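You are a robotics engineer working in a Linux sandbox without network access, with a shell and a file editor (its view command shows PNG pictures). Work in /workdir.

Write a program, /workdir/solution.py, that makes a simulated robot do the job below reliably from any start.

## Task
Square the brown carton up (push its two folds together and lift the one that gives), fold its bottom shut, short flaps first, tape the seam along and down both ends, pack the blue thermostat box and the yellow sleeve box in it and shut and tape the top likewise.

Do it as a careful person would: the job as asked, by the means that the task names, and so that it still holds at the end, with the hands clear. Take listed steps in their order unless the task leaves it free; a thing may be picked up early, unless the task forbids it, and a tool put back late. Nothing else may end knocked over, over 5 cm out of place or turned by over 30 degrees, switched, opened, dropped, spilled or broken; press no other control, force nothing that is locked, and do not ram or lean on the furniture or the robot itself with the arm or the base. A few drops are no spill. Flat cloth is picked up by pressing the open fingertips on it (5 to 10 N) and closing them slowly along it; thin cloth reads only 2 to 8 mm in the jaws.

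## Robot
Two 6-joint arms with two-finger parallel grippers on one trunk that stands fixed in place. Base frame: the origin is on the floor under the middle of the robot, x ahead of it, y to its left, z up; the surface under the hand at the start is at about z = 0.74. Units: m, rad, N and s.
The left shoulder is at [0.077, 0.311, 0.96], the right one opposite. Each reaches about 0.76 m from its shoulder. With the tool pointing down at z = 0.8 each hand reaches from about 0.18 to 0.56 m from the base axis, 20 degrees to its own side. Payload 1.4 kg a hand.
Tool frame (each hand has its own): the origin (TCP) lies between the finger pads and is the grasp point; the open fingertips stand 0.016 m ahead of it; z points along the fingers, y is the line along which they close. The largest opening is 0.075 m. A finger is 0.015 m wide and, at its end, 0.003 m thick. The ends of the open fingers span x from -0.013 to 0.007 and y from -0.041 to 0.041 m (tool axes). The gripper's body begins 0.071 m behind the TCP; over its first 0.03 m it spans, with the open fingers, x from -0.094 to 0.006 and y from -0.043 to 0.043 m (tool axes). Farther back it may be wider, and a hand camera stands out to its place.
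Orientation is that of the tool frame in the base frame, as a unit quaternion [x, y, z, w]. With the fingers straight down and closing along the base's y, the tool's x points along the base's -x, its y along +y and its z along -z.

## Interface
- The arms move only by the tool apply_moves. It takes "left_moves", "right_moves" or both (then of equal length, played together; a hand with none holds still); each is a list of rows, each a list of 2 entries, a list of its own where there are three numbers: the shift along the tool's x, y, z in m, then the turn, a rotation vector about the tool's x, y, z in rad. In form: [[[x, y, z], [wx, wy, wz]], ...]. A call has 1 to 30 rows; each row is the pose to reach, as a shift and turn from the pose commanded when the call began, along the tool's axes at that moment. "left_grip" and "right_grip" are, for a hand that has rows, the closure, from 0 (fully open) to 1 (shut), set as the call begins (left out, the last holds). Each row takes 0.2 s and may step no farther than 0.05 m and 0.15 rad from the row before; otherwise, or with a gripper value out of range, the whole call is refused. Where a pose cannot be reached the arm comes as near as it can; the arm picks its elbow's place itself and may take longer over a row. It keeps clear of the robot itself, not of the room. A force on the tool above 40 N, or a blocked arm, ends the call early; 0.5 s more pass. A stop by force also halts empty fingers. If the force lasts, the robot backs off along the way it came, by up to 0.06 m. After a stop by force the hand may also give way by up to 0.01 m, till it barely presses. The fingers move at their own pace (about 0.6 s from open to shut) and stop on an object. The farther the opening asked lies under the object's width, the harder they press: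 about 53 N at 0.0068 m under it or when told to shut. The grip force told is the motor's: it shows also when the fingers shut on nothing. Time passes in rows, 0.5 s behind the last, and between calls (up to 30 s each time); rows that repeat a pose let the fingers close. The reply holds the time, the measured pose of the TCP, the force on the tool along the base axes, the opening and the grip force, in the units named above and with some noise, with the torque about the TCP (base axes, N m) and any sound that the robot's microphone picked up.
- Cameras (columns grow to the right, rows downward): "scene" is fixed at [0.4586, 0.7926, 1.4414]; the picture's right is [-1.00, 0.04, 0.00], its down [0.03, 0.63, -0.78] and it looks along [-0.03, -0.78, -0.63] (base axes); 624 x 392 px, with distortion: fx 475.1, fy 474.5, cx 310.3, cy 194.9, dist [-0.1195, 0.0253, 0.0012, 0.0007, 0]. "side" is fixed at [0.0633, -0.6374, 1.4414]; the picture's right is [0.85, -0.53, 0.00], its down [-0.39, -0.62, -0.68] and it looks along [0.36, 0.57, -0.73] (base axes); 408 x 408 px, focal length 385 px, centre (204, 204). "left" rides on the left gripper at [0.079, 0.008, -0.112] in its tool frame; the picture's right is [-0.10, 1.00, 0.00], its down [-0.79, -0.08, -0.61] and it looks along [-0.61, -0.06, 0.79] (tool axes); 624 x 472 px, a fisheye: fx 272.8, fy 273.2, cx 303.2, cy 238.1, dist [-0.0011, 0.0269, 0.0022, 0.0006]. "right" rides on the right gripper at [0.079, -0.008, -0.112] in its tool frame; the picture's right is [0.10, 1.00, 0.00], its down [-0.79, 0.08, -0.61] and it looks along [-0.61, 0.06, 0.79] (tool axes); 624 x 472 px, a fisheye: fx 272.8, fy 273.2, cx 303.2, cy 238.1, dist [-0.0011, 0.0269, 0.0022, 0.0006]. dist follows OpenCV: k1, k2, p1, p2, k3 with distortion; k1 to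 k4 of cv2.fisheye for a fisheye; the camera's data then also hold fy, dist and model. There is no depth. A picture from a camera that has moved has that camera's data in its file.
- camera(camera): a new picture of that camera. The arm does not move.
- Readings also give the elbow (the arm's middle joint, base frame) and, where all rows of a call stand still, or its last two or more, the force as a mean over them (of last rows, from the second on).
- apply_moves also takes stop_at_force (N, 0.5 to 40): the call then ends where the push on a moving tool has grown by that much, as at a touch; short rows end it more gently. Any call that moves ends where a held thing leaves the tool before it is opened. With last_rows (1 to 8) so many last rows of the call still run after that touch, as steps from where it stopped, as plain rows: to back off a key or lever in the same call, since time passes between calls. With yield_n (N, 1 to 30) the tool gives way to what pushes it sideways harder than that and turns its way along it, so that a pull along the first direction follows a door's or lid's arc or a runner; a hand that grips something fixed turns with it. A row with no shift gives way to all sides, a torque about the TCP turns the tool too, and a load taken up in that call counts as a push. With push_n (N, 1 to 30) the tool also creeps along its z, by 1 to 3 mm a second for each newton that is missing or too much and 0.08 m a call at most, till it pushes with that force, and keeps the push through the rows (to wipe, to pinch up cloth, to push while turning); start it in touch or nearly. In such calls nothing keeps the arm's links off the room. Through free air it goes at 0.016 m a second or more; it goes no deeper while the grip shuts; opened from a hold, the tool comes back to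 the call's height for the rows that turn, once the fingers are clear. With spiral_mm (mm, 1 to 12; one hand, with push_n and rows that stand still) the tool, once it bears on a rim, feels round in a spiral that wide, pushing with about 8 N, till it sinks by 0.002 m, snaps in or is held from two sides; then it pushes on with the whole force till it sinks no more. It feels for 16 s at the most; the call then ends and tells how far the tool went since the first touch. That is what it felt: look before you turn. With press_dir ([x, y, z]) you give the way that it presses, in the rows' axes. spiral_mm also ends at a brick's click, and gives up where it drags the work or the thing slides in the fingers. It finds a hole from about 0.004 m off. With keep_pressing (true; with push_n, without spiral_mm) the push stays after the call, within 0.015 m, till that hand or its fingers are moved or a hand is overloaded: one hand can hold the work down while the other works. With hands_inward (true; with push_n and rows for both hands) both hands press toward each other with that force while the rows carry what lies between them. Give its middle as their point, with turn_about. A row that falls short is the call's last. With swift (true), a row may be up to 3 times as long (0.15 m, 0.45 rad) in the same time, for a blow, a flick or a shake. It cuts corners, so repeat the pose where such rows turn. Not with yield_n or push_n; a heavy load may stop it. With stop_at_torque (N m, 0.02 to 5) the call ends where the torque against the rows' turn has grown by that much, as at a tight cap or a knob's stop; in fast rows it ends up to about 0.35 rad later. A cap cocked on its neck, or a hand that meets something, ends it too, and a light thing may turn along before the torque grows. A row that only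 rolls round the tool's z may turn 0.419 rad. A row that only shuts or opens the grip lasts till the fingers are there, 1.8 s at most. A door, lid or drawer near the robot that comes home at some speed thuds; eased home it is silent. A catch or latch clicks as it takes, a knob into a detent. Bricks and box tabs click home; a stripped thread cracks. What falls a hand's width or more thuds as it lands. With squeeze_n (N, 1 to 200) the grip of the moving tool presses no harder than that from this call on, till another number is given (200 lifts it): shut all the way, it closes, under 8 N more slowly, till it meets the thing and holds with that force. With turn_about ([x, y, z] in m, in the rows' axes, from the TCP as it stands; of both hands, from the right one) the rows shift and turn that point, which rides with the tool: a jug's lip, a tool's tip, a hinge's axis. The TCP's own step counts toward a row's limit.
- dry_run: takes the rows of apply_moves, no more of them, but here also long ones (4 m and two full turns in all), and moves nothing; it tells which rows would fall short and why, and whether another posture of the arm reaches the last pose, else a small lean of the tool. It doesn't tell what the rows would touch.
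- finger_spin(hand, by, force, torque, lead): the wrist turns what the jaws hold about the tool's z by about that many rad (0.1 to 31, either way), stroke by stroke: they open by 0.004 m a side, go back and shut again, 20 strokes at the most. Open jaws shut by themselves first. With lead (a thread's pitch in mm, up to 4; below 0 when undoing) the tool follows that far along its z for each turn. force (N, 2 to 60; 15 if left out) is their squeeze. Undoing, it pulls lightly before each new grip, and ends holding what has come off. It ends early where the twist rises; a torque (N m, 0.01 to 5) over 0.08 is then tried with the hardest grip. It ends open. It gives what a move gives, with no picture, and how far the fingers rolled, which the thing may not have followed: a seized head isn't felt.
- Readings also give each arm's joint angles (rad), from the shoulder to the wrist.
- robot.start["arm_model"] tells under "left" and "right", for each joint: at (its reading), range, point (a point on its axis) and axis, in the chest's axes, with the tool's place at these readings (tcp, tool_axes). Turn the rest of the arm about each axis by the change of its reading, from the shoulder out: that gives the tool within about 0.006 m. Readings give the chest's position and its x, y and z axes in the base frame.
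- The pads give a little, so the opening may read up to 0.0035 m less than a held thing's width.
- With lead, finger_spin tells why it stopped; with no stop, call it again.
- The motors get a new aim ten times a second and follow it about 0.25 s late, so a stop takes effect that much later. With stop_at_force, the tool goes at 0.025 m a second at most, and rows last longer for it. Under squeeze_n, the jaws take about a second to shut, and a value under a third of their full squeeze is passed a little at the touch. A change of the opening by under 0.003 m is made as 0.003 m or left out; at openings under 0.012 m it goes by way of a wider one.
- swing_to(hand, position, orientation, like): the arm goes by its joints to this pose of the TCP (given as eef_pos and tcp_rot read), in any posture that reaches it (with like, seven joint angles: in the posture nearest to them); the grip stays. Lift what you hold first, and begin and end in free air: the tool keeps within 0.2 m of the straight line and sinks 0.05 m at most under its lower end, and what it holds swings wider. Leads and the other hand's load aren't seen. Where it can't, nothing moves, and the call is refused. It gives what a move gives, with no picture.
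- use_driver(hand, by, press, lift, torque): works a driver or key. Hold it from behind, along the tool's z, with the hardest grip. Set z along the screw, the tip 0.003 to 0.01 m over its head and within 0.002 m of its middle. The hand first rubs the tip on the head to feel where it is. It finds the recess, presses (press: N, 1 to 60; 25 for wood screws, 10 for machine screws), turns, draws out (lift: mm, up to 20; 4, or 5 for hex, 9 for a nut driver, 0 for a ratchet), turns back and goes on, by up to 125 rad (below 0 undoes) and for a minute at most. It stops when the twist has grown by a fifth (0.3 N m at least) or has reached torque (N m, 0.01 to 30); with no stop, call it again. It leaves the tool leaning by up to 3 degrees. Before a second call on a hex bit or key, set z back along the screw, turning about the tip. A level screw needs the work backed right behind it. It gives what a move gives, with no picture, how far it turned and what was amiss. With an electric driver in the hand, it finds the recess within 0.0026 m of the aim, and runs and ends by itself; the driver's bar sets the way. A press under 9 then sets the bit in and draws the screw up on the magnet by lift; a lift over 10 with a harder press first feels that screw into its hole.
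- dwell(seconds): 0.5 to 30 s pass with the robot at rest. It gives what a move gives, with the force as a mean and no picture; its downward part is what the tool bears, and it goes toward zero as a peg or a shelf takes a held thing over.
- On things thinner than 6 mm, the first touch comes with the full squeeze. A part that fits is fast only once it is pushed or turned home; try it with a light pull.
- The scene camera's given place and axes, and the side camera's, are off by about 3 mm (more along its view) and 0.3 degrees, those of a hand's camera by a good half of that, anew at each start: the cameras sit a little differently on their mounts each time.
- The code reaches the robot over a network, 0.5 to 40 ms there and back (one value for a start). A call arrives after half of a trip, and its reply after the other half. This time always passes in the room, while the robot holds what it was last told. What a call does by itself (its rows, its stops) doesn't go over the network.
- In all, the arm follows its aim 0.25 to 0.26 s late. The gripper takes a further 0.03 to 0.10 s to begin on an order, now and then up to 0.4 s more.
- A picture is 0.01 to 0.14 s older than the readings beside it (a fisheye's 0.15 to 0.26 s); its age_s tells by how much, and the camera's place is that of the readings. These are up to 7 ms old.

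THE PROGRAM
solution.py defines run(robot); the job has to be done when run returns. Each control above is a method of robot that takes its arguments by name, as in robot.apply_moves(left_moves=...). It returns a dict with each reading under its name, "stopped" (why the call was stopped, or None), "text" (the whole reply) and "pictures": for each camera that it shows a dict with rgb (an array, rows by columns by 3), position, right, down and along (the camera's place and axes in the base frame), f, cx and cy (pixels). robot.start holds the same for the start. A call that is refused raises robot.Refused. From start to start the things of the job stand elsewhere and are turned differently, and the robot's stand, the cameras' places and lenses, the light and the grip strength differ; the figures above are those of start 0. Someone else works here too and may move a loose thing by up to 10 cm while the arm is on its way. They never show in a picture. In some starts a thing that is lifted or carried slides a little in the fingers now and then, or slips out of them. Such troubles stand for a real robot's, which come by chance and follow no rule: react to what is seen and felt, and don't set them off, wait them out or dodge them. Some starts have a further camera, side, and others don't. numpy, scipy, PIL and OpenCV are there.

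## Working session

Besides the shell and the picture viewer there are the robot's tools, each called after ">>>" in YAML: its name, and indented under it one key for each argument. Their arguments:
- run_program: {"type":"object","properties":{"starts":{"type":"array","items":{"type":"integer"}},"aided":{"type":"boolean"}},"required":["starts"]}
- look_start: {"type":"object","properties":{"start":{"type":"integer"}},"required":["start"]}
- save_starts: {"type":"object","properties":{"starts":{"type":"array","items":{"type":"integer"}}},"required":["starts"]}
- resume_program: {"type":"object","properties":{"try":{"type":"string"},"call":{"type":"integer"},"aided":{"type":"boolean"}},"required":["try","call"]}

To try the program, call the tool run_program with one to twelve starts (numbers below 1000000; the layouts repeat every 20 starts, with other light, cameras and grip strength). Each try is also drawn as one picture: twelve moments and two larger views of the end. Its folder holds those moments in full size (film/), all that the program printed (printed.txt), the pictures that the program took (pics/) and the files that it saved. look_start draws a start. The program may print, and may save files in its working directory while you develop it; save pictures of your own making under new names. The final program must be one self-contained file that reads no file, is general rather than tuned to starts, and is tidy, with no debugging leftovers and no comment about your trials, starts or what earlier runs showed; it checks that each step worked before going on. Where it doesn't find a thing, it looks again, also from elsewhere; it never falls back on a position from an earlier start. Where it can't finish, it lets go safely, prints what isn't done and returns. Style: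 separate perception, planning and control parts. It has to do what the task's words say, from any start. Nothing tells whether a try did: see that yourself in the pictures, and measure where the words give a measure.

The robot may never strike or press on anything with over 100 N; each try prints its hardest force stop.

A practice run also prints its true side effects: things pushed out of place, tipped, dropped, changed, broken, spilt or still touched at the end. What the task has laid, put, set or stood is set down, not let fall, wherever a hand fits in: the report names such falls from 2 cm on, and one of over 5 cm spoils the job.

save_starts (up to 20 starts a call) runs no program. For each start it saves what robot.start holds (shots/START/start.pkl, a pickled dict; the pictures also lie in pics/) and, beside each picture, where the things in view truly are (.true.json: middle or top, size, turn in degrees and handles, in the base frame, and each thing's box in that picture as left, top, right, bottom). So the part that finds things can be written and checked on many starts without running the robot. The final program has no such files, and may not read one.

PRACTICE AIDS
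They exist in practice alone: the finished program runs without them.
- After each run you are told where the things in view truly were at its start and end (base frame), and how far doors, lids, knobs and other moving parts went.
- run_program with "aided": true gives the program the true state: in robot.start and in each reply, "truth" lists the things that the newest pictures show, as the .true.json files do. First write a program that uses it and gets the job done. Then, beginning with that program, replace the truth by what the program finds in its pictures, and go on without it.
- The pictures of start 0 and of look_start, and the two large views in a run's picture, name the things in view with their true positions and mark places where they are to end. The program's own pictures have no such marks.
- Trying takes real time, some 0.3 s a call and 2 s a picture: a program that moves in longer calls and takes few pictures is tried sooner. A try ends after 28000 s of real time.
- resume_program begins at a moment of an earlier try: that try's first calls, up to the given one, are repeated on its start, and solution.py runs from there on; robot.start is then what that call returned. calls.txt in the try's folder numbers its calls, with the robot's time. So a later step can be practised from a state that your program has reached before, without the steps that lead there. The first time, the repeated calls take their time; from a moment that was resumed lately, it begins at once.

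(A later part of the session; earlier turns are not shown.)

```bash
cd /workdir && ls -la src dev && wc -l src/*.py && cat src/i_flaps.py
```

```text
dev:
total 604
drwxr-xr-x 2 agent agent   4096 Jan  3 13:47 .
drwxr-xr-x 9 agent agent   4096 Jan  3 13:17 ..
-rwxr-xr-x 1 agent agent    404 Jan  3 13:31 build.sh
-rw-r--r-- 1 agent agent   1950 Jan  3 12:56 calfit.py
-rw-r--r-- 1 agent agent   1825 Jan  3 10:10 cam.py
-rw-r--r-- 1 agent agent 224260 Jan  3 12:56 camfits.pkl
-rw-r--r-- 1 agent agent   1586 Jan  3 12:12 col.py
-rwxr-xr-x 1 agent agent    635 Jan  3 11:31 crop.sh
-rw-r--r-- 1 agent agent   5934 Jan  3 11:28 ctl.py
-rw-r--r-- 1 agent agent   1484 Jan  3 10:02 exp1.py
-rw-r--r-- 1 agent agent   5985 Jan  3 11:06 exp10.py
-rw-r--r-- 1 agent agent   7260 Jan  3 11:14 exp11.py
-rw-r--r-- 1 agent agent   9589 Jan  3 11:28 exp12.py
-rw-r--r-- 1 agent agent  10306 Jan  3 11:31 exp13.py
-rw-r--r-- 1 agent agent  10926 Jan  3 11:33 exp14.py
-rw-r--r-- 1 agent agent  11206 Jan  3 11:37 exp15.py
-rw-r--r-- 1 agent agent  11801 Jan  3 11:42 exp16.py
-rw-r--r-- 1 agent agent  10310 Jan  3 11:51 exp17.py
-rw-r--r-- 1 agent agent  10564 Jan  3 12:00 exp18.py
-rw-r--r-- 1 agent agent  12152 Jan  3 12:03 exp19.py
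-rw-r--r-- 1 agent agent    912 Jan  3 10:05 exp2.py
-rw-r--r-- 1 agent agent  12547 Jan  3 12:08 exp20.py
-rw-r--r-- 1 agent agent  13546 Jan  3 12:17 exp21.py
-rw-r--r-- 1 agent agent  14565 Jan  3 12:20 exp22.py
-rw-r--r-- 1 agent agent  14908 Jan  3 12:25 exp23.py
-rw-r--r-- 1 agent agent  14735 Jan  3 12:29 exp24.py
-rw-r--r-- 1 agent agent  16772 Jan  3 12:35 exp25.py
-rw-r--r-- 1 agent agent   1149 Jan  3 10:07 exp3.py
-rw-r--r-- 1 agent agent   1865 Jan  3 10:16 exp4.py
-rw-r--r-- 1 agent agent   1506 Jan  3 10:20 exp5.py
-rw-r--r-- 1 agent agent   1767 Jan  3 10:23 exp5b.py
-rw-r--r-- 1 agent agent   3438 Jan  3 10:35 exp6.py
-rw-r--r-- 1 agent agent   3111 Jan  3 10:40 exp7.py
-rw-r--r-- 1 agent agent   3951 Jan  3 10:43 exp8.py
-rw-r--r-- 1 agent agent   4969 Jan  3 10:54 exp9.py
-rw-r--r-- 1 agent agent    199 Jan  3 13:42 fake.py
-rw-r--r-- 1 agent agent    890 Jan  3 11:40 gun.py
-rw-r--r-- 1 agent agent   2724 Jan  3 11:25 kin.py
-rw-r--r-- 1 agent agent   5772 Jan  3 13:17 layouts.json
-rwxr-xr-x 1 agent agent    141 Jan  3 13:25 lg
-rwxr-xr-x 1 agent agent    245 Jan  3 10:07 lg.sh
-rw-r--r-- 1 agent agent   3780 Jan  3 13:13 lib.py
-rwxr-xr-x 1 agent agent    197 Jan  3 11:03 mk.sh
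-rw-r--r-- 1 agent agent   1943 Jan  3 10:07 mock.py
-rw-r--r-- 1 agent agent   1289 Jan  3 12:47 mock2.py
-rw-r--r-- 1 agent agent   4366 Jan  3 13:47 mock3.py
-rw-r--r-- 1 agent agent    378 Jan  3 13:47 mock_extra.py
-rw-r--r-- 1 agent agent    749 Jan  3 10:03 mont.py
-rw-r--r-- 1 agent agent   2591 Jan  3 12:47 old_t_cal.py
-rw-r--r-- 1 agent agent   2634 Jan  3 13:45 opt_tape.py
-rwxr-xr-x 1 agent agent    210 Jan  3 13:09 py
-rw-r--r-- 1 agent agent   1621 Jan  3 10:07 rec.py
-rwxr-xr-x 1 agent agent    212 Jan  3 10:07 show.sh
-rw-r--r-- 1 agent agent   2022 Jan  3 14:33 sol.py
-rwxr-xr-x 1 agent agent    149 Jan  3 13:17 sp
-rw-r--r-- 1 agent agent   1370 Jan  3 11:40 t.py

src:
total 136
drwxr-xr-x 2 agent agent  4096 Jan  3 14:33 .
drwxr-xr-x 9 agent agent  4096 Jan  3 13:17 ..
-rw-r--r-- 1 agent agent 10961 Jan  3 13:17 a_geom.py
-rw-r--r-- 1 agent agent  7335 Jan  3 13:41 b_things.py
-rw-r--r-- 1 agent agent 17896 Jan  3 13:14 c_see.py
-rw-r--r-- 1 agent agent  6358 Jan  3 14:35 d_plan.py
-rw-r--r-- 1 agent agent  6698 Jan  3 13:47 e_control.py
-rw-r--r-- 1 agent agent  6346 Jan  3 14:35 f_cell.py
-rw-r--r-- 1 agent agent  9080 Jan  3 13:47 g_steps.py
-rw-r--r-- 1 agent agent 14329 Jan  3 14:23 h_carton.py
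-rw-r--r-- 1 agent agent  8380 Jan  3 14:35 i_flaps.py
-rw-r--r-- 1 agent agent 10357 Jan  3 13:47 j_tape.py
-rw-r--r-- 1 agent agent   332 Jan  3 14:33 y_run.py
-rw-r--r-- 1 agent agent  6230 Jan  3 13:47 z_dev.py
   291 src/a_geom.py
   183 src/b_things.py
   367 src/c_see.py
   136 src/d_plan.py
   140 src/e_control.py
   127 src/f_cell.py
   215 src/g_steps.py
   312 src/h_carton.py
   189 src/i_flaps.py
   232 src/j_tape.py
    11 src/y_run.py
    86 src/z_dev.py
  2289 total


# Flaps

TRACK = 0.015
BAR_DIP = 54
BAR_TIP, BAR_HEEL = np.array([-0.004, 0, 0.016]), np.array([-0.09, 0, -0.052])


def creasing_ways(carton, pitch):
    """Both hands' poses that bend the short flaps in and let them up again. The fingers' sloping
    sides meet the flaps' edges and so press the carton down, which keeps it from shearing."""
    def on_flap(hand, bend):
        lean = np.interp(bend, (0, 30, 95), (-5, 5, 25))
        out = np.interp(bend, (0, 25), (0.009, 0.005))
        flap = carton.flap(hand, bend)
        R = carton.rim.R @ ry(-pitch) @ rx(-SIDE[hand] * lean) @ DOWN
        return pressing(flap @ [out, 0, 0.06], R, -flap.R[:, 0] * 3 * max(bend, 0) / 90)

    bends = (-22, -5, 10, 25, 40, 55, 70, 85, 98, 70, 45, 25)
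    return {hand: [on_flap(hand, bend) for bend in bends] for hand in HANDS}


def short_flap_ways(carton, style):
    """Both fingertips' poses that fold the short flaps; then the right fingers' sloping edge slides
    on until it lies across both, and the left tip leaves."""
    azimuth, pitch = style
    rim = carton.rim
    tools = {"left": rim.R @ ry(-pitch) @ rx(-32) @ DOWN,
             "right": rim.R @ frame(heading(azimuth, BAR_DIP), Z)}

    def on_flap(hand, bend, radius):
        flap = carton.flap(hand, bend)
        point = flap @ [0.006, 0, radius] + rim.R[:, 0] * TRACK
        return pressing(point, tools[hand], -flap.R[:, 0] * 3.5 * max(bend, 0) / 90)

    def across(y, height, force):
        pose = Pose(rim @ [TRACK, y, height] - tools["right"] @ BAR_TIP, tools["right"])
        return Press(pose, -force * Z, pose @ ((BAR_TIP + BAR_HEEL) / 2))

    right = [on_flap("right", bend, 0.06) for bend in np.linspace(carton.right - 25, 88, 9)]
    left = [on_flap("left", bend, np.interp(bend, (50, 88), (0.06, 0.035)))
            for bend in np.linspace(carton.left - 25, 88, 9)]
    right += [across(-0.04, 0.005, 2), across(0.042, 0.005, 2)] + [across(0.042, -0.002, 6)] * 2
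    right += [across(0.052, -0.002, 6)]
    left += [on_flap("left", 103, 0.029)] * 3
    left += [on_flap("left", 60, 0.03).raised(0.01), on_flap("left", 0, 0.05).shifted(0.04 * rim.R[:, 1])]
    return {"left": left, "right": right}


def near_flap_grip(carton, bend, pitch, lead=0, back=0.0):
    """The left hand's pose that holds the near flap by its end. With a lead, the hand is rolled
    ahead of the flap."""
    tool = Pose([0, -0.092, 0.054], ry(-lead) @ frame([0, cos(pitch), -sin(pitch)], -Z))
    return (carton.flap("near", bend) @ tool).backed(back)


def near_flap_way(carton, style):
    """Poses that take the near flap, crease it and bring it back to about where it will rest."""
    pitch, lead = style
    bend = carton.near
    way = [near_flap_grip(carton, bend, pitch, max(lead - bend, 0), back) for back in (0.05, 0)]
    return way + [near_flap_grip(carton, max(b, bend), pitch) for b in (25, 38, 52, 66, 82, 62, 44)]


def far_flap_way(carton, style):
    """The right fingertip's poses that draw the far flap down flat and let it up again."""
    pitch, lean = style
    tool = carton.rim.R @ ry(-pitch) @ rx(lean) @ DOWN

    def on_flap(bend, force):
        flap = carton.flap("far", bend)
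        return pressing(flap @ [0.008, 0, 0.058], tool, -flap.R[:, 0] * force)

    first = on_flap(carton.far - 22, 0)
    bends = np.linspace(carton.far - 5, 92, 9)
    return ([first.raised(0.05), first] + [on_flap(bend, 0.11 * max(bend, 0)) for bend in bends]
            + [on_flap(70, 3), on_flap(45, 0), on_flap(25, 0), on_flap(25, 0).raised(0.05)])


def plan_flaps(cell, carton):
    """The ways for the short flaps and the near flap, and the style of the grip on that."""
    shut, wide = cell.rooms("carton"), cell.rooms("carton", opening=OPEN)

    def rate_short(style):
        return ease(shut, short_flap_ways(carton, style))

    def rate_near(style):
        way = near_flap_way(carton, style)
        return min(ease(wide, {"left": way[:2]}), ease(shut, {"left": way[2:]}))

    short = choose(product((90, 96), (12, 0)), rate_short, "fold the short flaps", 0.015)
    near = choose(product((10, 20, 30, 0), (0, 15)), rate_near, "fold the near flap")
    return short_flap_ways(carton, short), near


def crease_short_flaps(cell):
    """Gives the short flaps a first bend. Once they lean inward, they keep the carton square."""
    def ways(carton):
        return creasing_ways(carton, choose((18, 25, 32), lambda pitch: ease(
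            cell.rooms("carton"), creasing_ways(carton, pitch)), "crease the short flaps"))

    carton = cell.approach("carton", STANDING, lambda c: {
        hand: way[0] for hand, way in ways(c).items()}, grip=1)
    W = ways(carton) #dev
    for i in range(1, 9): cell.body.move(step=0.009, **{h: w[i:i + 1] for h, w in W.items()}); tell(i) #dev
    cell.body.move(step=0.009, rest=2, **{h: w[9:] for h, w in W.items()})
    cell.things["carton"] = carton.but(wall=90.0, left=48.0, right=48.0)
    carton = cell.look("carton", STANDING, others=[carton])
    if min(carton.left, carton.right) < 25:
        raise Trouble("the short flaps have not been creased")


def fold_short_flaps(cell):
    """Folds the short flaps and leaves the right hand lying across them."""
    body = cell.body
    carton = cell.approach("carton", free_measures(cell.things["carton"]), lambda c: {
        hand: way[0] for hand, way in plan_flaps(cell, c)[0].items()}, grip=1)
    ways = plan_flaps(cell, carton)[0]
    body.move(step=0.009, **{hand: way[:9] for hand, way in ways.items()}); tell('short') #dev
    body.move(step=0.009, **{hand: way[9:11] for hand, way in ways.items()}); tell('slid') #dev
    body.move(step=0.009, rest=2, **{hand: way[11:] for hand, way in ways.items()}); tell('bar') #dev
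    cell.things["carton"] = carton.but(left=90.0, right=90.0)
    cell.engaged.add("right")


def take_near_flap(cell):
    """Grips the near flap with the left hand. Returns the poses that crease it, and the style."""
    doubts = {**free_measures(cell.things["carton"]), "left": 0.1, "right": 0.1}
    carton = cell.approach("carton", doubts, lambda c: {
        "left": near_flap_way(c, plan_flaps(cell, c)[1])[0]}, grip=0)
    style = plan_flaps(cell, carton)[1]
    way = near_flap_way(carton, style)
    cell.body.move(step=0.01, left=way[:2])
    if not pinch_card(cell, "left"):
        raise Trouble("the near flap is not between the fingers")
    return way[2:], style[0]


def fold_far_flap(cell):
    body = cell.body

    def way(carton):
        left = body.pose("left")

        def rate(style):
            poses = far_flap_way(carton, style)
            return ease(cell.rooms("carton"), {"left": [left] * len(poses), "right": poses})

        return far_flap_way(carton, choose(product((0, 10, 20), (20, 35, 45)), rate, "fold the far flap"))

    doubts = {**free_measures(cell.things["carton"]), "left": 0.1, "right": 0.1}
    carton = cell.approach("carton", doubts, lambda c: {"right": way(c)[0]}, grip=1)
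    poses = way(carton)
    body.move(step=0.01, right=poses[:11], rest=4)
    tell('far down') #dev
    body.move(step=0.012, right=poses[11:], rest=2)
    cell.things["carton"] = carton.but(far=44.0)


def carry(cell, place, pitch):
    """Slides the carton to a place by its near flap, which the left hand holds."""
    carton = cell.things["carton"]
    goal = carton.at(place)
    start, end = (near_flap_grip(c, 44, pitch) for c in (carton, goal))
    cell.body.move(step=0.012, turn=3, rest=3, left=[start.raised(0.004), end.raised(0.004), end])
    cell.things["carton"] = goal


def fold_flaps(cell):
    """Folds the short flaps, creases the long ones over them, and brings the carton to where its
    seam can be taped."""
    body = cell.body
    fold_short_flaps(cell)
    way, pitch = take_near_flap(cell)
    body.move(step=0.01, turn=5, left=way[:2], rest=2); tell('near 38') #dev
    bar = body.pose("right")
    body.move(step=0.015, right=[bar.raised(0.02), bar.backed(0.12).raised(0.02)]); tell('bar off') #dev
    cell.engaged.discard("right")
    body.move(step=0.01, turn=5, left=way[2:-2], rest=4)
    tell('near down') #dev
    body.move(step=0.01, turn=5, left=way[-2:])
    cell.things["carton"] = cell.things["carton"].but(near=44.0)
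    fold_far_flap(cell)
    tell('far up') #dev
    cell.rest("right")
    carry(cell, taping_place(cell, pitch), pitch)
    release_card(cell, "left")
    tell('carried') #dev
```

```bash
cd /workdir && cat src/a_geom.py src/b_things.py
```

```text
"""Erects a carton, packs two boxes in it and tapes it shut, with two arms.

The parts are geometry, perception, planning, control and the steps of the job.
Places are in the base frame, in metres and newtons. Angles that are written out are degrees.
"""
from itertools import product

import cv2
import numpy as np
from scipy.spatial.transform import Rotation

# ---------------------------------------------------------------------------------------------
# Geometry
# ---------------------------------------------------------------------------------------------

DEG = np.pi / 180
TABLE = 0.74
X, Y, Z = np.eye(3)
DOWN = np.diag([-1.0, 1.0, -1.0])
HANDS = ("left", "right")
SIDE = {"left": 1.0, "right": -1.0}
OTHER = {"left": "right", "right": "left"}


class Trouble(Exception):
    """A step did not work."""


def unit(v):
    v = np.asarray(v, float)
    return v / (np.linalg.norm(v, axis=-1, keepdims=True) + 1e-12)


def about(axis, angle):
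    """Rotations about a coordinate axis (0, 1 or 2), for an angle or an array of them in rad."""
    i, j = (axis + 1) % 3, (axis + 2) % 3
    R = np.zeros(np.shape(angle) + (3, 3))
    R[..., axis, axis] = 1
    R[..., i, i] = R[..., j, j] = np.cos(angle)
    R[..., j, i] = np.sin(angle)
    R[..., i, j] = -R[..., j, i]
    return R


def rx(degrees):
    return about(0, degrees * DEG)


def ry(degrees):
    return about(1, degrees * DEG)


def rz(degrees):
    return about(2, degrees * DEG)


def sin(degrees):
    return np.sin(degrees * DEG)


def cos(degrees):
    return np.cos(degrees * DEG)


def wrap(degrees, period=360):
    return (degrees + period / 2) % period - period / 2


def from_rotvec(w):
    return Rotation.from_rotvec(w).as_matrix()


def to_rotvec(R):
    return Rotation.from_matrix(R).as_rotvec()


def frame(z, x):
    """The rotation with this z axis whose x axis is nearest to the one given."""
    z = unit(z)
    x = unit(np.asarray(x, float) - z * (z @ x))
    return np.column_stack([x, np.cross(z, x), z])


def heading(azimuth, dip=0.0):
    return np.array([cos(azimuth) * cos(dip), sin(azimuth) * cos(dip), -sin(dip)])


class Pose:
    """A place and an orientation; pose @ other composes poses or carries points."""

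    def __init__(self, p=(0, 0, 0), R=np.eye(3)):
        self.p, self.R = np.array(p, float), np.array(R, float)

    def __matmul__(self, other):
        if isinstance(other, Pose):
            return Pose(self.p + self.R @ other.p, self.R @ other.R)
        return self.p + np.asarray(other, float) @ self.R.T

    def inv(self):
        return Pose(-self.R.T @ self.p, self.R.T)

    def shifted(self, d):
        return Pose(self.p + d, self.R)

    def raised(self, dz):
        return self.shifted(Z * dz)

    def backed(self, distance):
        return self.shifted(-self.R[:, 2] * distance)

    def toward(self, other, share):
        turn = to_rotvec(self.R.T @ other.R)
        return Pose(self.p + share * (other.p - self.p), self.R @ from_rotvec(share * turn))

    def apart(self, other):
        """Distance and angle in degrees between two poses."""
        turn = np.linalg.norm(to_rotvec(self.R.T @ other.R))
        return np.linalg.norm(self.p - other.p), turn / DEG

    @property
    def yaw(self):
        return np.arctan2(self.R[1, 0], self.R[0, 0]) / DEG


def on_table(x, y, yaw, z=0.0):
    return Pose([x, y, TABLE + z], rz(yaw))


# An arm has six joints, counted without the fixed third reading.

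JOINT_LOW = np.array([-2.583, -1.535, 0.49, -1.535, 0.035, -2.059])
JOINT_HIGH = np.array([3.019, 2.059, 3.054, 1.535, 3.106, 2.059])
UPPER_ARM = np.array([0, 0, 0.264])
FOREARM = np.array([0.245, 0, 0.06])
WRIST = np.array([0, 0, -0.074])
HAND = np.array([0.044, 0, 0.1663])
FINGERTIP = np.array([0, 0, 0.016])
OPEN = 0.075
MOTOR_STIFFNESS = np.array([120, 120, 120, 13, 13, 10])
LINK_GIVE = np.array([0, 0.05, 0.06, 0.35, 0.5, 0]) * DEG
# How far an arm may truly be from its readings: joint angles, base, camera place, camera axes.
ARM_DOUBTS = np.array([0.5, 0.7, 0.6, 4, 1.6, 4] + [0.003] * 3 + [0.0017] * 3 + [0.2] * 3)


def row_of_spheres(a, b, count, radius):
    return [(*p, radius) for p in np.linspace(a, b, count)]


# The arm's bulk, as spheres (x, y, z, radius) in the frames of its links.
LINK_SPHERES = (
    np.array(row_of_spheres((0, 0, 0.05), UPPER_ARM, 5, 0.042)),
    np.array(row_of_spheres((0, 0.018, 0), (0.06, 0.018, 0.06), 2, 0.04)
             + row_of_spheres((0, -0.018, 0), (0.06, -0.018, 0.06), 2, 0.04)
             + row_of_spheres((0.1, 0, 0.06), FOREARM, 5, 0.034)),
    np.array(row_of_spheres((0, 0, 0), WRIST, 3, 0.037) + [(0.05, 0, -0.074, 0.03)]))
BODY_SPHERES = np.array(
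    [(x, y, -0.088, 0.021) for x in (-0.074, -0.044, -0.014) for y in (-0.024, 0.024)]
    + row_of_spheres((-0.044, 0, -0.12), (-0.044, 0, -0.175), 3, 0.033)
    + row_of_spheres((0.005, 0, -0.143), (0.055, 0, -0.132), 3, 0.009)
    + [(0.086, 0, -0.128, 0.021)])
FINGER_SPHERES = np.array([
    (0, 0.002, 0.009, 0.007), (-0.008, 0.006, -0.008, 0.011), (-0.008, 0.011, -0.03, 0.014),
    (-0.032, 0.011, -0.032, 0.013), (-0.011, 0.015, -0.055, 0.017),
    (-0.044, 0.015, -0.053, 0.017), (-0.078, 0.015, -0.056, 0.017)])


def hand_spheres(opening):
    finger = FINGER_SPHERES + [0, opening / 2, 0, 0]
    return np.vstack([finger, finger * [1, -1, 1, 1], BODY_SPHERES])


def nudged(pose, change):
    """A pose shifted (m) and turned (degrees) along its own axes."""
    return pose @ Pose(change[:3], from_rotvec(change[3:] * DEG))


def joint_margin(q):
    return np.minimum(q - JOINT_LOW, JOINT_HIGH - q).min(axis=-1)


class Arm:
    """An arm's kinematics in terms of its readings. Without errors (see ARM_DOUBTS) it is the
    ideal arm that the robot itself reckons with; with them, the arm as it truly stands."""

    def __init__(self, hand, errors=None):
        self.hand, self.sign = hand, -SIDE[hand]
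        self.base = np.array([0.06, 0.3 * SIDE[hand], 0.96])
        self.offsets, self.give, self.mount_error = np.zeros(6), np.zeros(6), np.zeros(6)
        if errors is not None:
            # The readings' place is true at the arm's home, whatever the joints' errors are.
            home = Pose([0.35, 0.3 * SIDE[hand], 0.95], DOWN)
            q = self.joints(home)
            self.offsets, self.give, self.mount_error = errors[:6] * DEG, LINK_GIVE, errors[9:]
            self.base = self.base + home.p - self.tool(q).p + errors[6:9]

    def links(self, q):
        """Origins and rotations of upper arm, forearm, wrist and tool, for arrays of angles."""
        q, s = np.asarray(q, float) + self.offsets, self.sign
        waist = about(2, s * q[..., 0])
        upper = waist @ about(1, q[..., 1])
        fore = upper @ about(1, q[..., 2] - np.pi / 2)
        wrist = fore @ about(1, q[..., 3] - np.pi / 2)
        tool = wrist @ about(0, -s * (q[..., 4] - np.pi / 2)) @ about(2, -s * q[..., 5]) @ DOWN
        shoulder = self.base + 0.02 * waist[..., 0]
        elbow = shoulder + upper @ UPPER_ARM
        bend = elbow + fore @ FOREARM
        return (shoulder, upper), (elbow, fore), (bend, wrist), (
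            bend + wrist @ WRIST + tool @ HAND, tool)

    def torques(self, q, loads):
        """Joint torques with which the hand exerts these (force, point) loads."""
        (shoulder, upper), (elbow, _), (bend, wrist), (_, tool) = self.links(q)
        s, centre = self.sign, bend + wrist @ WRIST
        points = np.array([self.base, shoulder, elbow, bend, centre, centre])
        axes = np.array([s * Z, *[upper[:, 1]] * 3, -s * wrist[:, 0], s * tool[:, 2]])
        return sum((np.cross(at - points, force) * axes).sum(axis=1) for force, at in loads)

    def sag(self, q):
        """How far the links give under the arm's own weight."""
        if not self.give.any():
            return 0
        tcp, tool = self.links(q)[3]
        torques = self.torques(q, [(-7 * Z, tcp + tool @ [-0.04, 0, -0.095])])
        return self.give * torques * [0, 3.9, 1.7, 1.5, 1, 0]

    def tool(self, q):
        return Pose(*self.links(q + self.sag(q))[3])

    def camera(self, q, mount):
        return nudged(self.tool(q) @ mount, self.mount_error)

    def joints(self, pose):
        """Elbow-up readings for a tool pose; beyond reach the arm is stretched toward it."""
        centre = pose.p - pose.R @ HAND - self.base
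        waist = np.arctan2(centre[1], centre[0])
        M = about(2, -waist) @ pose.R @ DOWN
        pitch = np.arctan2(M[0, 2], M[2, 2])
        sway, roll = -np.arcsin(np.clip(M[1, 2], -1, 1)), np.arctan2(M[1, 0], M[1, 1])
        out = np.hypot(centre[0], centre[1]) - 0.02 - WRIST[2] * np.sin(pitch)
        up = centre[2] - WRIST[2] * np.cos(pitch)
        a, b = UPPER_ARM[2], np.linalg.norm(FOREARM)
        bend = np.arccos(np.clip((out * out + up * up - a * a - b * b) / (2 * a * b), -1, 1))
        shoulder = np.arctan2(out, up) - np.arctan2(b * np.sin(bend), a + b * np.cos(bend))
        elbow, s = bend + np.arctan2(FOREARM[2], FOREARM[0]), self.sign
        q = np.array([s * waist, shoulder, elbow, pitch - shoulder - elbow + np.pi,
                      np.pi / 2 - s * sway, -s * roll]) - self.offsets
        return q - self.sag(q)

    def margin(self, q):
        """How far the joints are from their limits, in rad."""
        return np.minimum(joint_margin(q), joint_margin(q + self.offsets))

    def spheres(self, q, tool_spheres):
        """Centres (..., n, 3) and radii (n) of the arm with the given spheres on its tool."""
        groups = LINK_SPHERES + (tool_spheres,)
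        centres = [origin[..., None, :] + group[:, :3] @ np.swapaxes(R, -1, -2)
                   for (origin, R), group in zip(self.links(q), groups)]
        return np.concatenate(centres, axis=-2), np.concatenate([g[:, 3] for g in groups])


IDEAL = {hand: Arm(hand) for hand in HANDS}


class Block:
    """A box with its pose at the middle."""

    def __init__(self, pose, size):
        self.pose, self.half = pose, np.array(size, float) / 2

    def distance(self, points):
        beyond = np.abs((points - self.pose.p) @ self.pose.R) - self.half
        return np.linalg.norm(np.maximum(beyond, 0), axis=-1) + np.minimum(beyond.max(axis=-1), 0)

    def corners(self):
        signs = [(x, y, z) for x in (-1, 1) for y in (-1, 1) for z in (-1, 1)]
        return self.pose @ (self.half * signs)

    def grown(self, border):
        return Block(self.pose, 2 * (self.half + border))

    def spheres(self):
        """Spheres (x, y, z, radius) that roughly fill it."""
        radius = np.clip(self.half.min(), 0.01, 0.02)
        reaches = np.maximum(self.half - 0.8 * radius, 0)
        grid = product(*[np.linspace(-r, r, int(np.ceil(1.2 * r / radius - 0.3)) + 1) * (r > radius / 4)
                         for r in reaches])
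        return np.array([(*(self.pose @ point), radius) for point in grid])


SHELF = Block(Pose([0.045, 0, 0.825]), [0.254, 0.864, 0.062])
MAST = Block(Pose([-0.06, 0, 1.3]), [0.07, 0.07, 0.9])


# ---------------------------------------------------------------------------------------------
# The things of the job, as sets of blocks with a few named measures
# ---------------------------------------------------------------------------------------------

class Thing:
    """Something on the table or, with the tool's pose as its origin, in a hand.

    Its measures are attributes; but() gives a changed copy. blocks() are the parts that have its
    colour, solids() all that an arm could run into.
    """

    origin = Pose(Z * TABLE)
    x = y = z = yaw = pitch = roll = 0.0

    def __init__(self, **measures):
        self.__dict__.update(measures)

    def but(self, **measures):
        return type(self)(**{**self.__dict__, **measures})

    @property
    def base(self):
        turn = rz(self.yaw) @ ry(self.pitch) @ rx(self.roll)
        return self.origin @ Pose([self.x, self.y, self.z], turn)

    def at(self, pose):
        """A copy with its base at this pose."""
        local = self.origin.inv() @ pose
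        angles = Rotation.from_matrix(local.R).as_euler("ZYX", degrees=True)
        return self.but(**dict(zip(("x", "y", "z", "yaw", "pitch", "roll"), [*local.p, *angles])))

    def moved_from(self, other):
        """How far it lies from another estimate; a degree counts as 2 mm."""
        distance, angle = self.base.apart(other.base)
        return distance + 0.002 * angle

    def solids(self):
        return self.blocks()

    def probes(self):
        """Points in its base frame, and whether they show its colour (1) or not (-1)."""
        blocks = self.blocks()
        areas = np.array([np.sort(block.half)[1:].prod() for block in blocks])
        rng = np.random.default_rng(0)
        points = [block.pose @ (block.half * 0.95 * np.sin(rng.uniform(-1.6, 1.6, (count, 3))))
                  for block, count in zip(blocks, np.ceil(70 * areas / areas.sum()).astype(int))]
        points = self.base.inv() @ np.vstack(points)
        return points, np.ones(len(points))


BOX_SIZE = np.array([0.135, 0.054, 0.04])


class Box(Thing):
    """One of the boxes to pack, with x along it."""

    def blocks(self):
        return [Block(self.base @ Pose(Z * BOX_SIZE[2] / 2), BOX_SIZE)]


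HANDLE = np.array([-0.091, -0.017, 0.029])
ROLL = np.array([0.035, 0.009, 0.029])
ROLLER = np.array([0.1415, -0.05, 0.029])
HUB_RADIUS = 0.037


class Gun(Thing):
    """The tape gun, on its side, with x from the handle to the nose. It is known by its red."""

    name, colour = "tape gun", "red"

    def blocks(self):
        base, across = self.base, 2 * HUB_RADIUS * 0.987
        hub = [Block(base @ Pose(ROLL + Z * 0.026, rz(turn)), [across, across * 0.199, 0.002])
               for turn in np.arange(0, 180, 22.5)]
        return [Block(base @ Pose(HANDLE), [0.124, 0.022, 0.022])] + hub

    def solids(self):
        base = self.base
        roll = [Block(base @ Pose(ROLL, rz(turn)), [0.107, 0.044, 0.058]) for turn in (0, 45, 90, 135)]
        return roll + [Block(base @ Pose(HANDLE), [0.122, 0.024, 0.024]),
                       Block(base @ Pose([0.113, -0.037, 0.029]), [0.081, 0.05, 0.058])]


class Leaflet(Thing):
    """The instruction board, leaning back from its foot. It is known by its brown drawings."""

    name, colour = "leaflet", "card"
    DRAWINGS = ((0.152, 0.195, 0.07, 0.05), (0.05, 0.195, 0.08, 0.03), (-0.15, 0.242, 0.06, 0.025),
                (0.057, 0.087, 0.06, 0.02), (-0.043, 0.075, 0.075, 0.05),
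                (-0.145, 0.067, 0.085, 0.062))
    BLANKS = [(0, y, z) for y in np.linspace(-0.19, 0.19, 9) for z in (0.015, 0.14, 0.285)]

    @property
    def board(self):
        return self.base @ Pose(R=ry(28))

    def blocks(self):
        return [Block(self.board @ Pose([0, y, z]), [0.001, width, height])
                for y, z, width, height in self.DRAWINGS]

    def solids(self):
        return [Block(self.board @ Pose([0.01, 0, 0.152]), [0.024, 0.42, 0.304]),
                Block(self.base @ Pose([0.135, 0, 0.07]), [0.12, 0.42, 0.14])]

    def probes(self):
        points, signs = super().probes()
        blanks = self.base.inv() @ self.board @ self.BLANKS
        return np.vstack([points, blanks]), np.concatenate([signs, -np.ones(len(blanks))])


LENGTH, WIDTH, HEIGHT, FLAP, CARD = 0.21, 0.15, 0.101, 0.075, 0.0036
FLAPS = ("near", "left", "far", "right")


class Carton(Thing):
    """The tube of four walls with its flaps.

    Its own frame has x across, y along the seam and z along the tube, toward the four flaps that
    are being worked on. These are named as seen from the robot and bent inward by so many degrees;
    'under' is the bend of the four at the other end. 'wall' is 90 when it is square. It lies with
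    its z toward the robot, or stands.
    """

    lying, wall, under, sway = False, 90.0, 0.0, 0.0
    near = left = far = right = 0.0
    name, colour = "carton", "card"

    @property
    def pose(self):
        if self.lying:
            return self.base @ Pose(Z * (CARD + WIDTH * sin(self.wall) / 2), ry(-90))
        below = FLAP if self.under < 45 else CARD / 2
        return self.base @ Pose(Z * below, ry(self.sway)) @ Pose(Z * HEIGHT / 2)

    @property
    def rim(self):
        """The frame at the middle of the long flaps' hinges."""
        return self.pose @ Pose(Z * HEIGHT / 2)

    def walls(self):
        """For each wall its length and its frame: x outward, y along it."""
        h, s = WIDTH * sin(self.wall) / 2, WIDTH * cos(self.wall) / 2
        walls = {"near": (LENGTH, (-h, s), 180), "far": (LENGTH, (h, -s), 0),
                 "left": (WIDTH, (0, LENGTH / 2), self.wall),
                 "right": (WIDTH, (0, -LENGTH / 2), self.wall + 180)}
        pose = self.pose
        return {name: (length, pose @ Pose([*at, 0], rz(turn)) @ Pose(X * CARD / 2))
                for name, (length, at, turn) in walls.items()}

    def hinge(self, name):
        """The frame on a flap's hinge: x outward, z along the unbent flap."""
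        length, wall = self.walls()[name]
        return wall @ Pose(Z * (HEIGHT / 2 - CARD * (length == WIDTH)))

    def flap(self, name, bend):
        """The same frame, turned with the flap."""
        return self.hinge(name) @ Pose(R=ry(-bend))

    def sheared(self, wall, fixed):
        """A copy with another wall angle, in which the named wall has stayed in its place."""
        other = self.but(wall=wall)
        shift = self.walls()[fixed][1].p - other.walls()[fixed][1].p
        return other.but(x=self.x + shift[0], y=self.y + shift[1])

    def blocks(self):
        blocks = []
        for name, (length, wall) in self.walls().items():
            half = HEIGHT / 2 - CARD * (length == WIDTH)
            blocks.append(Block(wall, [CARD, length, 2 * half]))
            for end, bend in ((np.eye(3), getattr(self, name)), (rx(180), self.under)):
                hinge = wall @ Pose(end[:, 2] * half, end @ ry(-bend))
                blocks.append(Block(hinge @ Pose(Z * FLAP / 2), [CARD, length - 0.005, FLAP]))
        return blocks

    def hull(self):
        """One block round it."""
        pose = self.pose
        corners = pose.inv() @ np.vstack([block.corners() for block in self.blocks()])
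        low, high = corners.min(axis=0), corners.max(axis=0)
        return Block(pose @ Pose((low + high) / 2), high - low)
```

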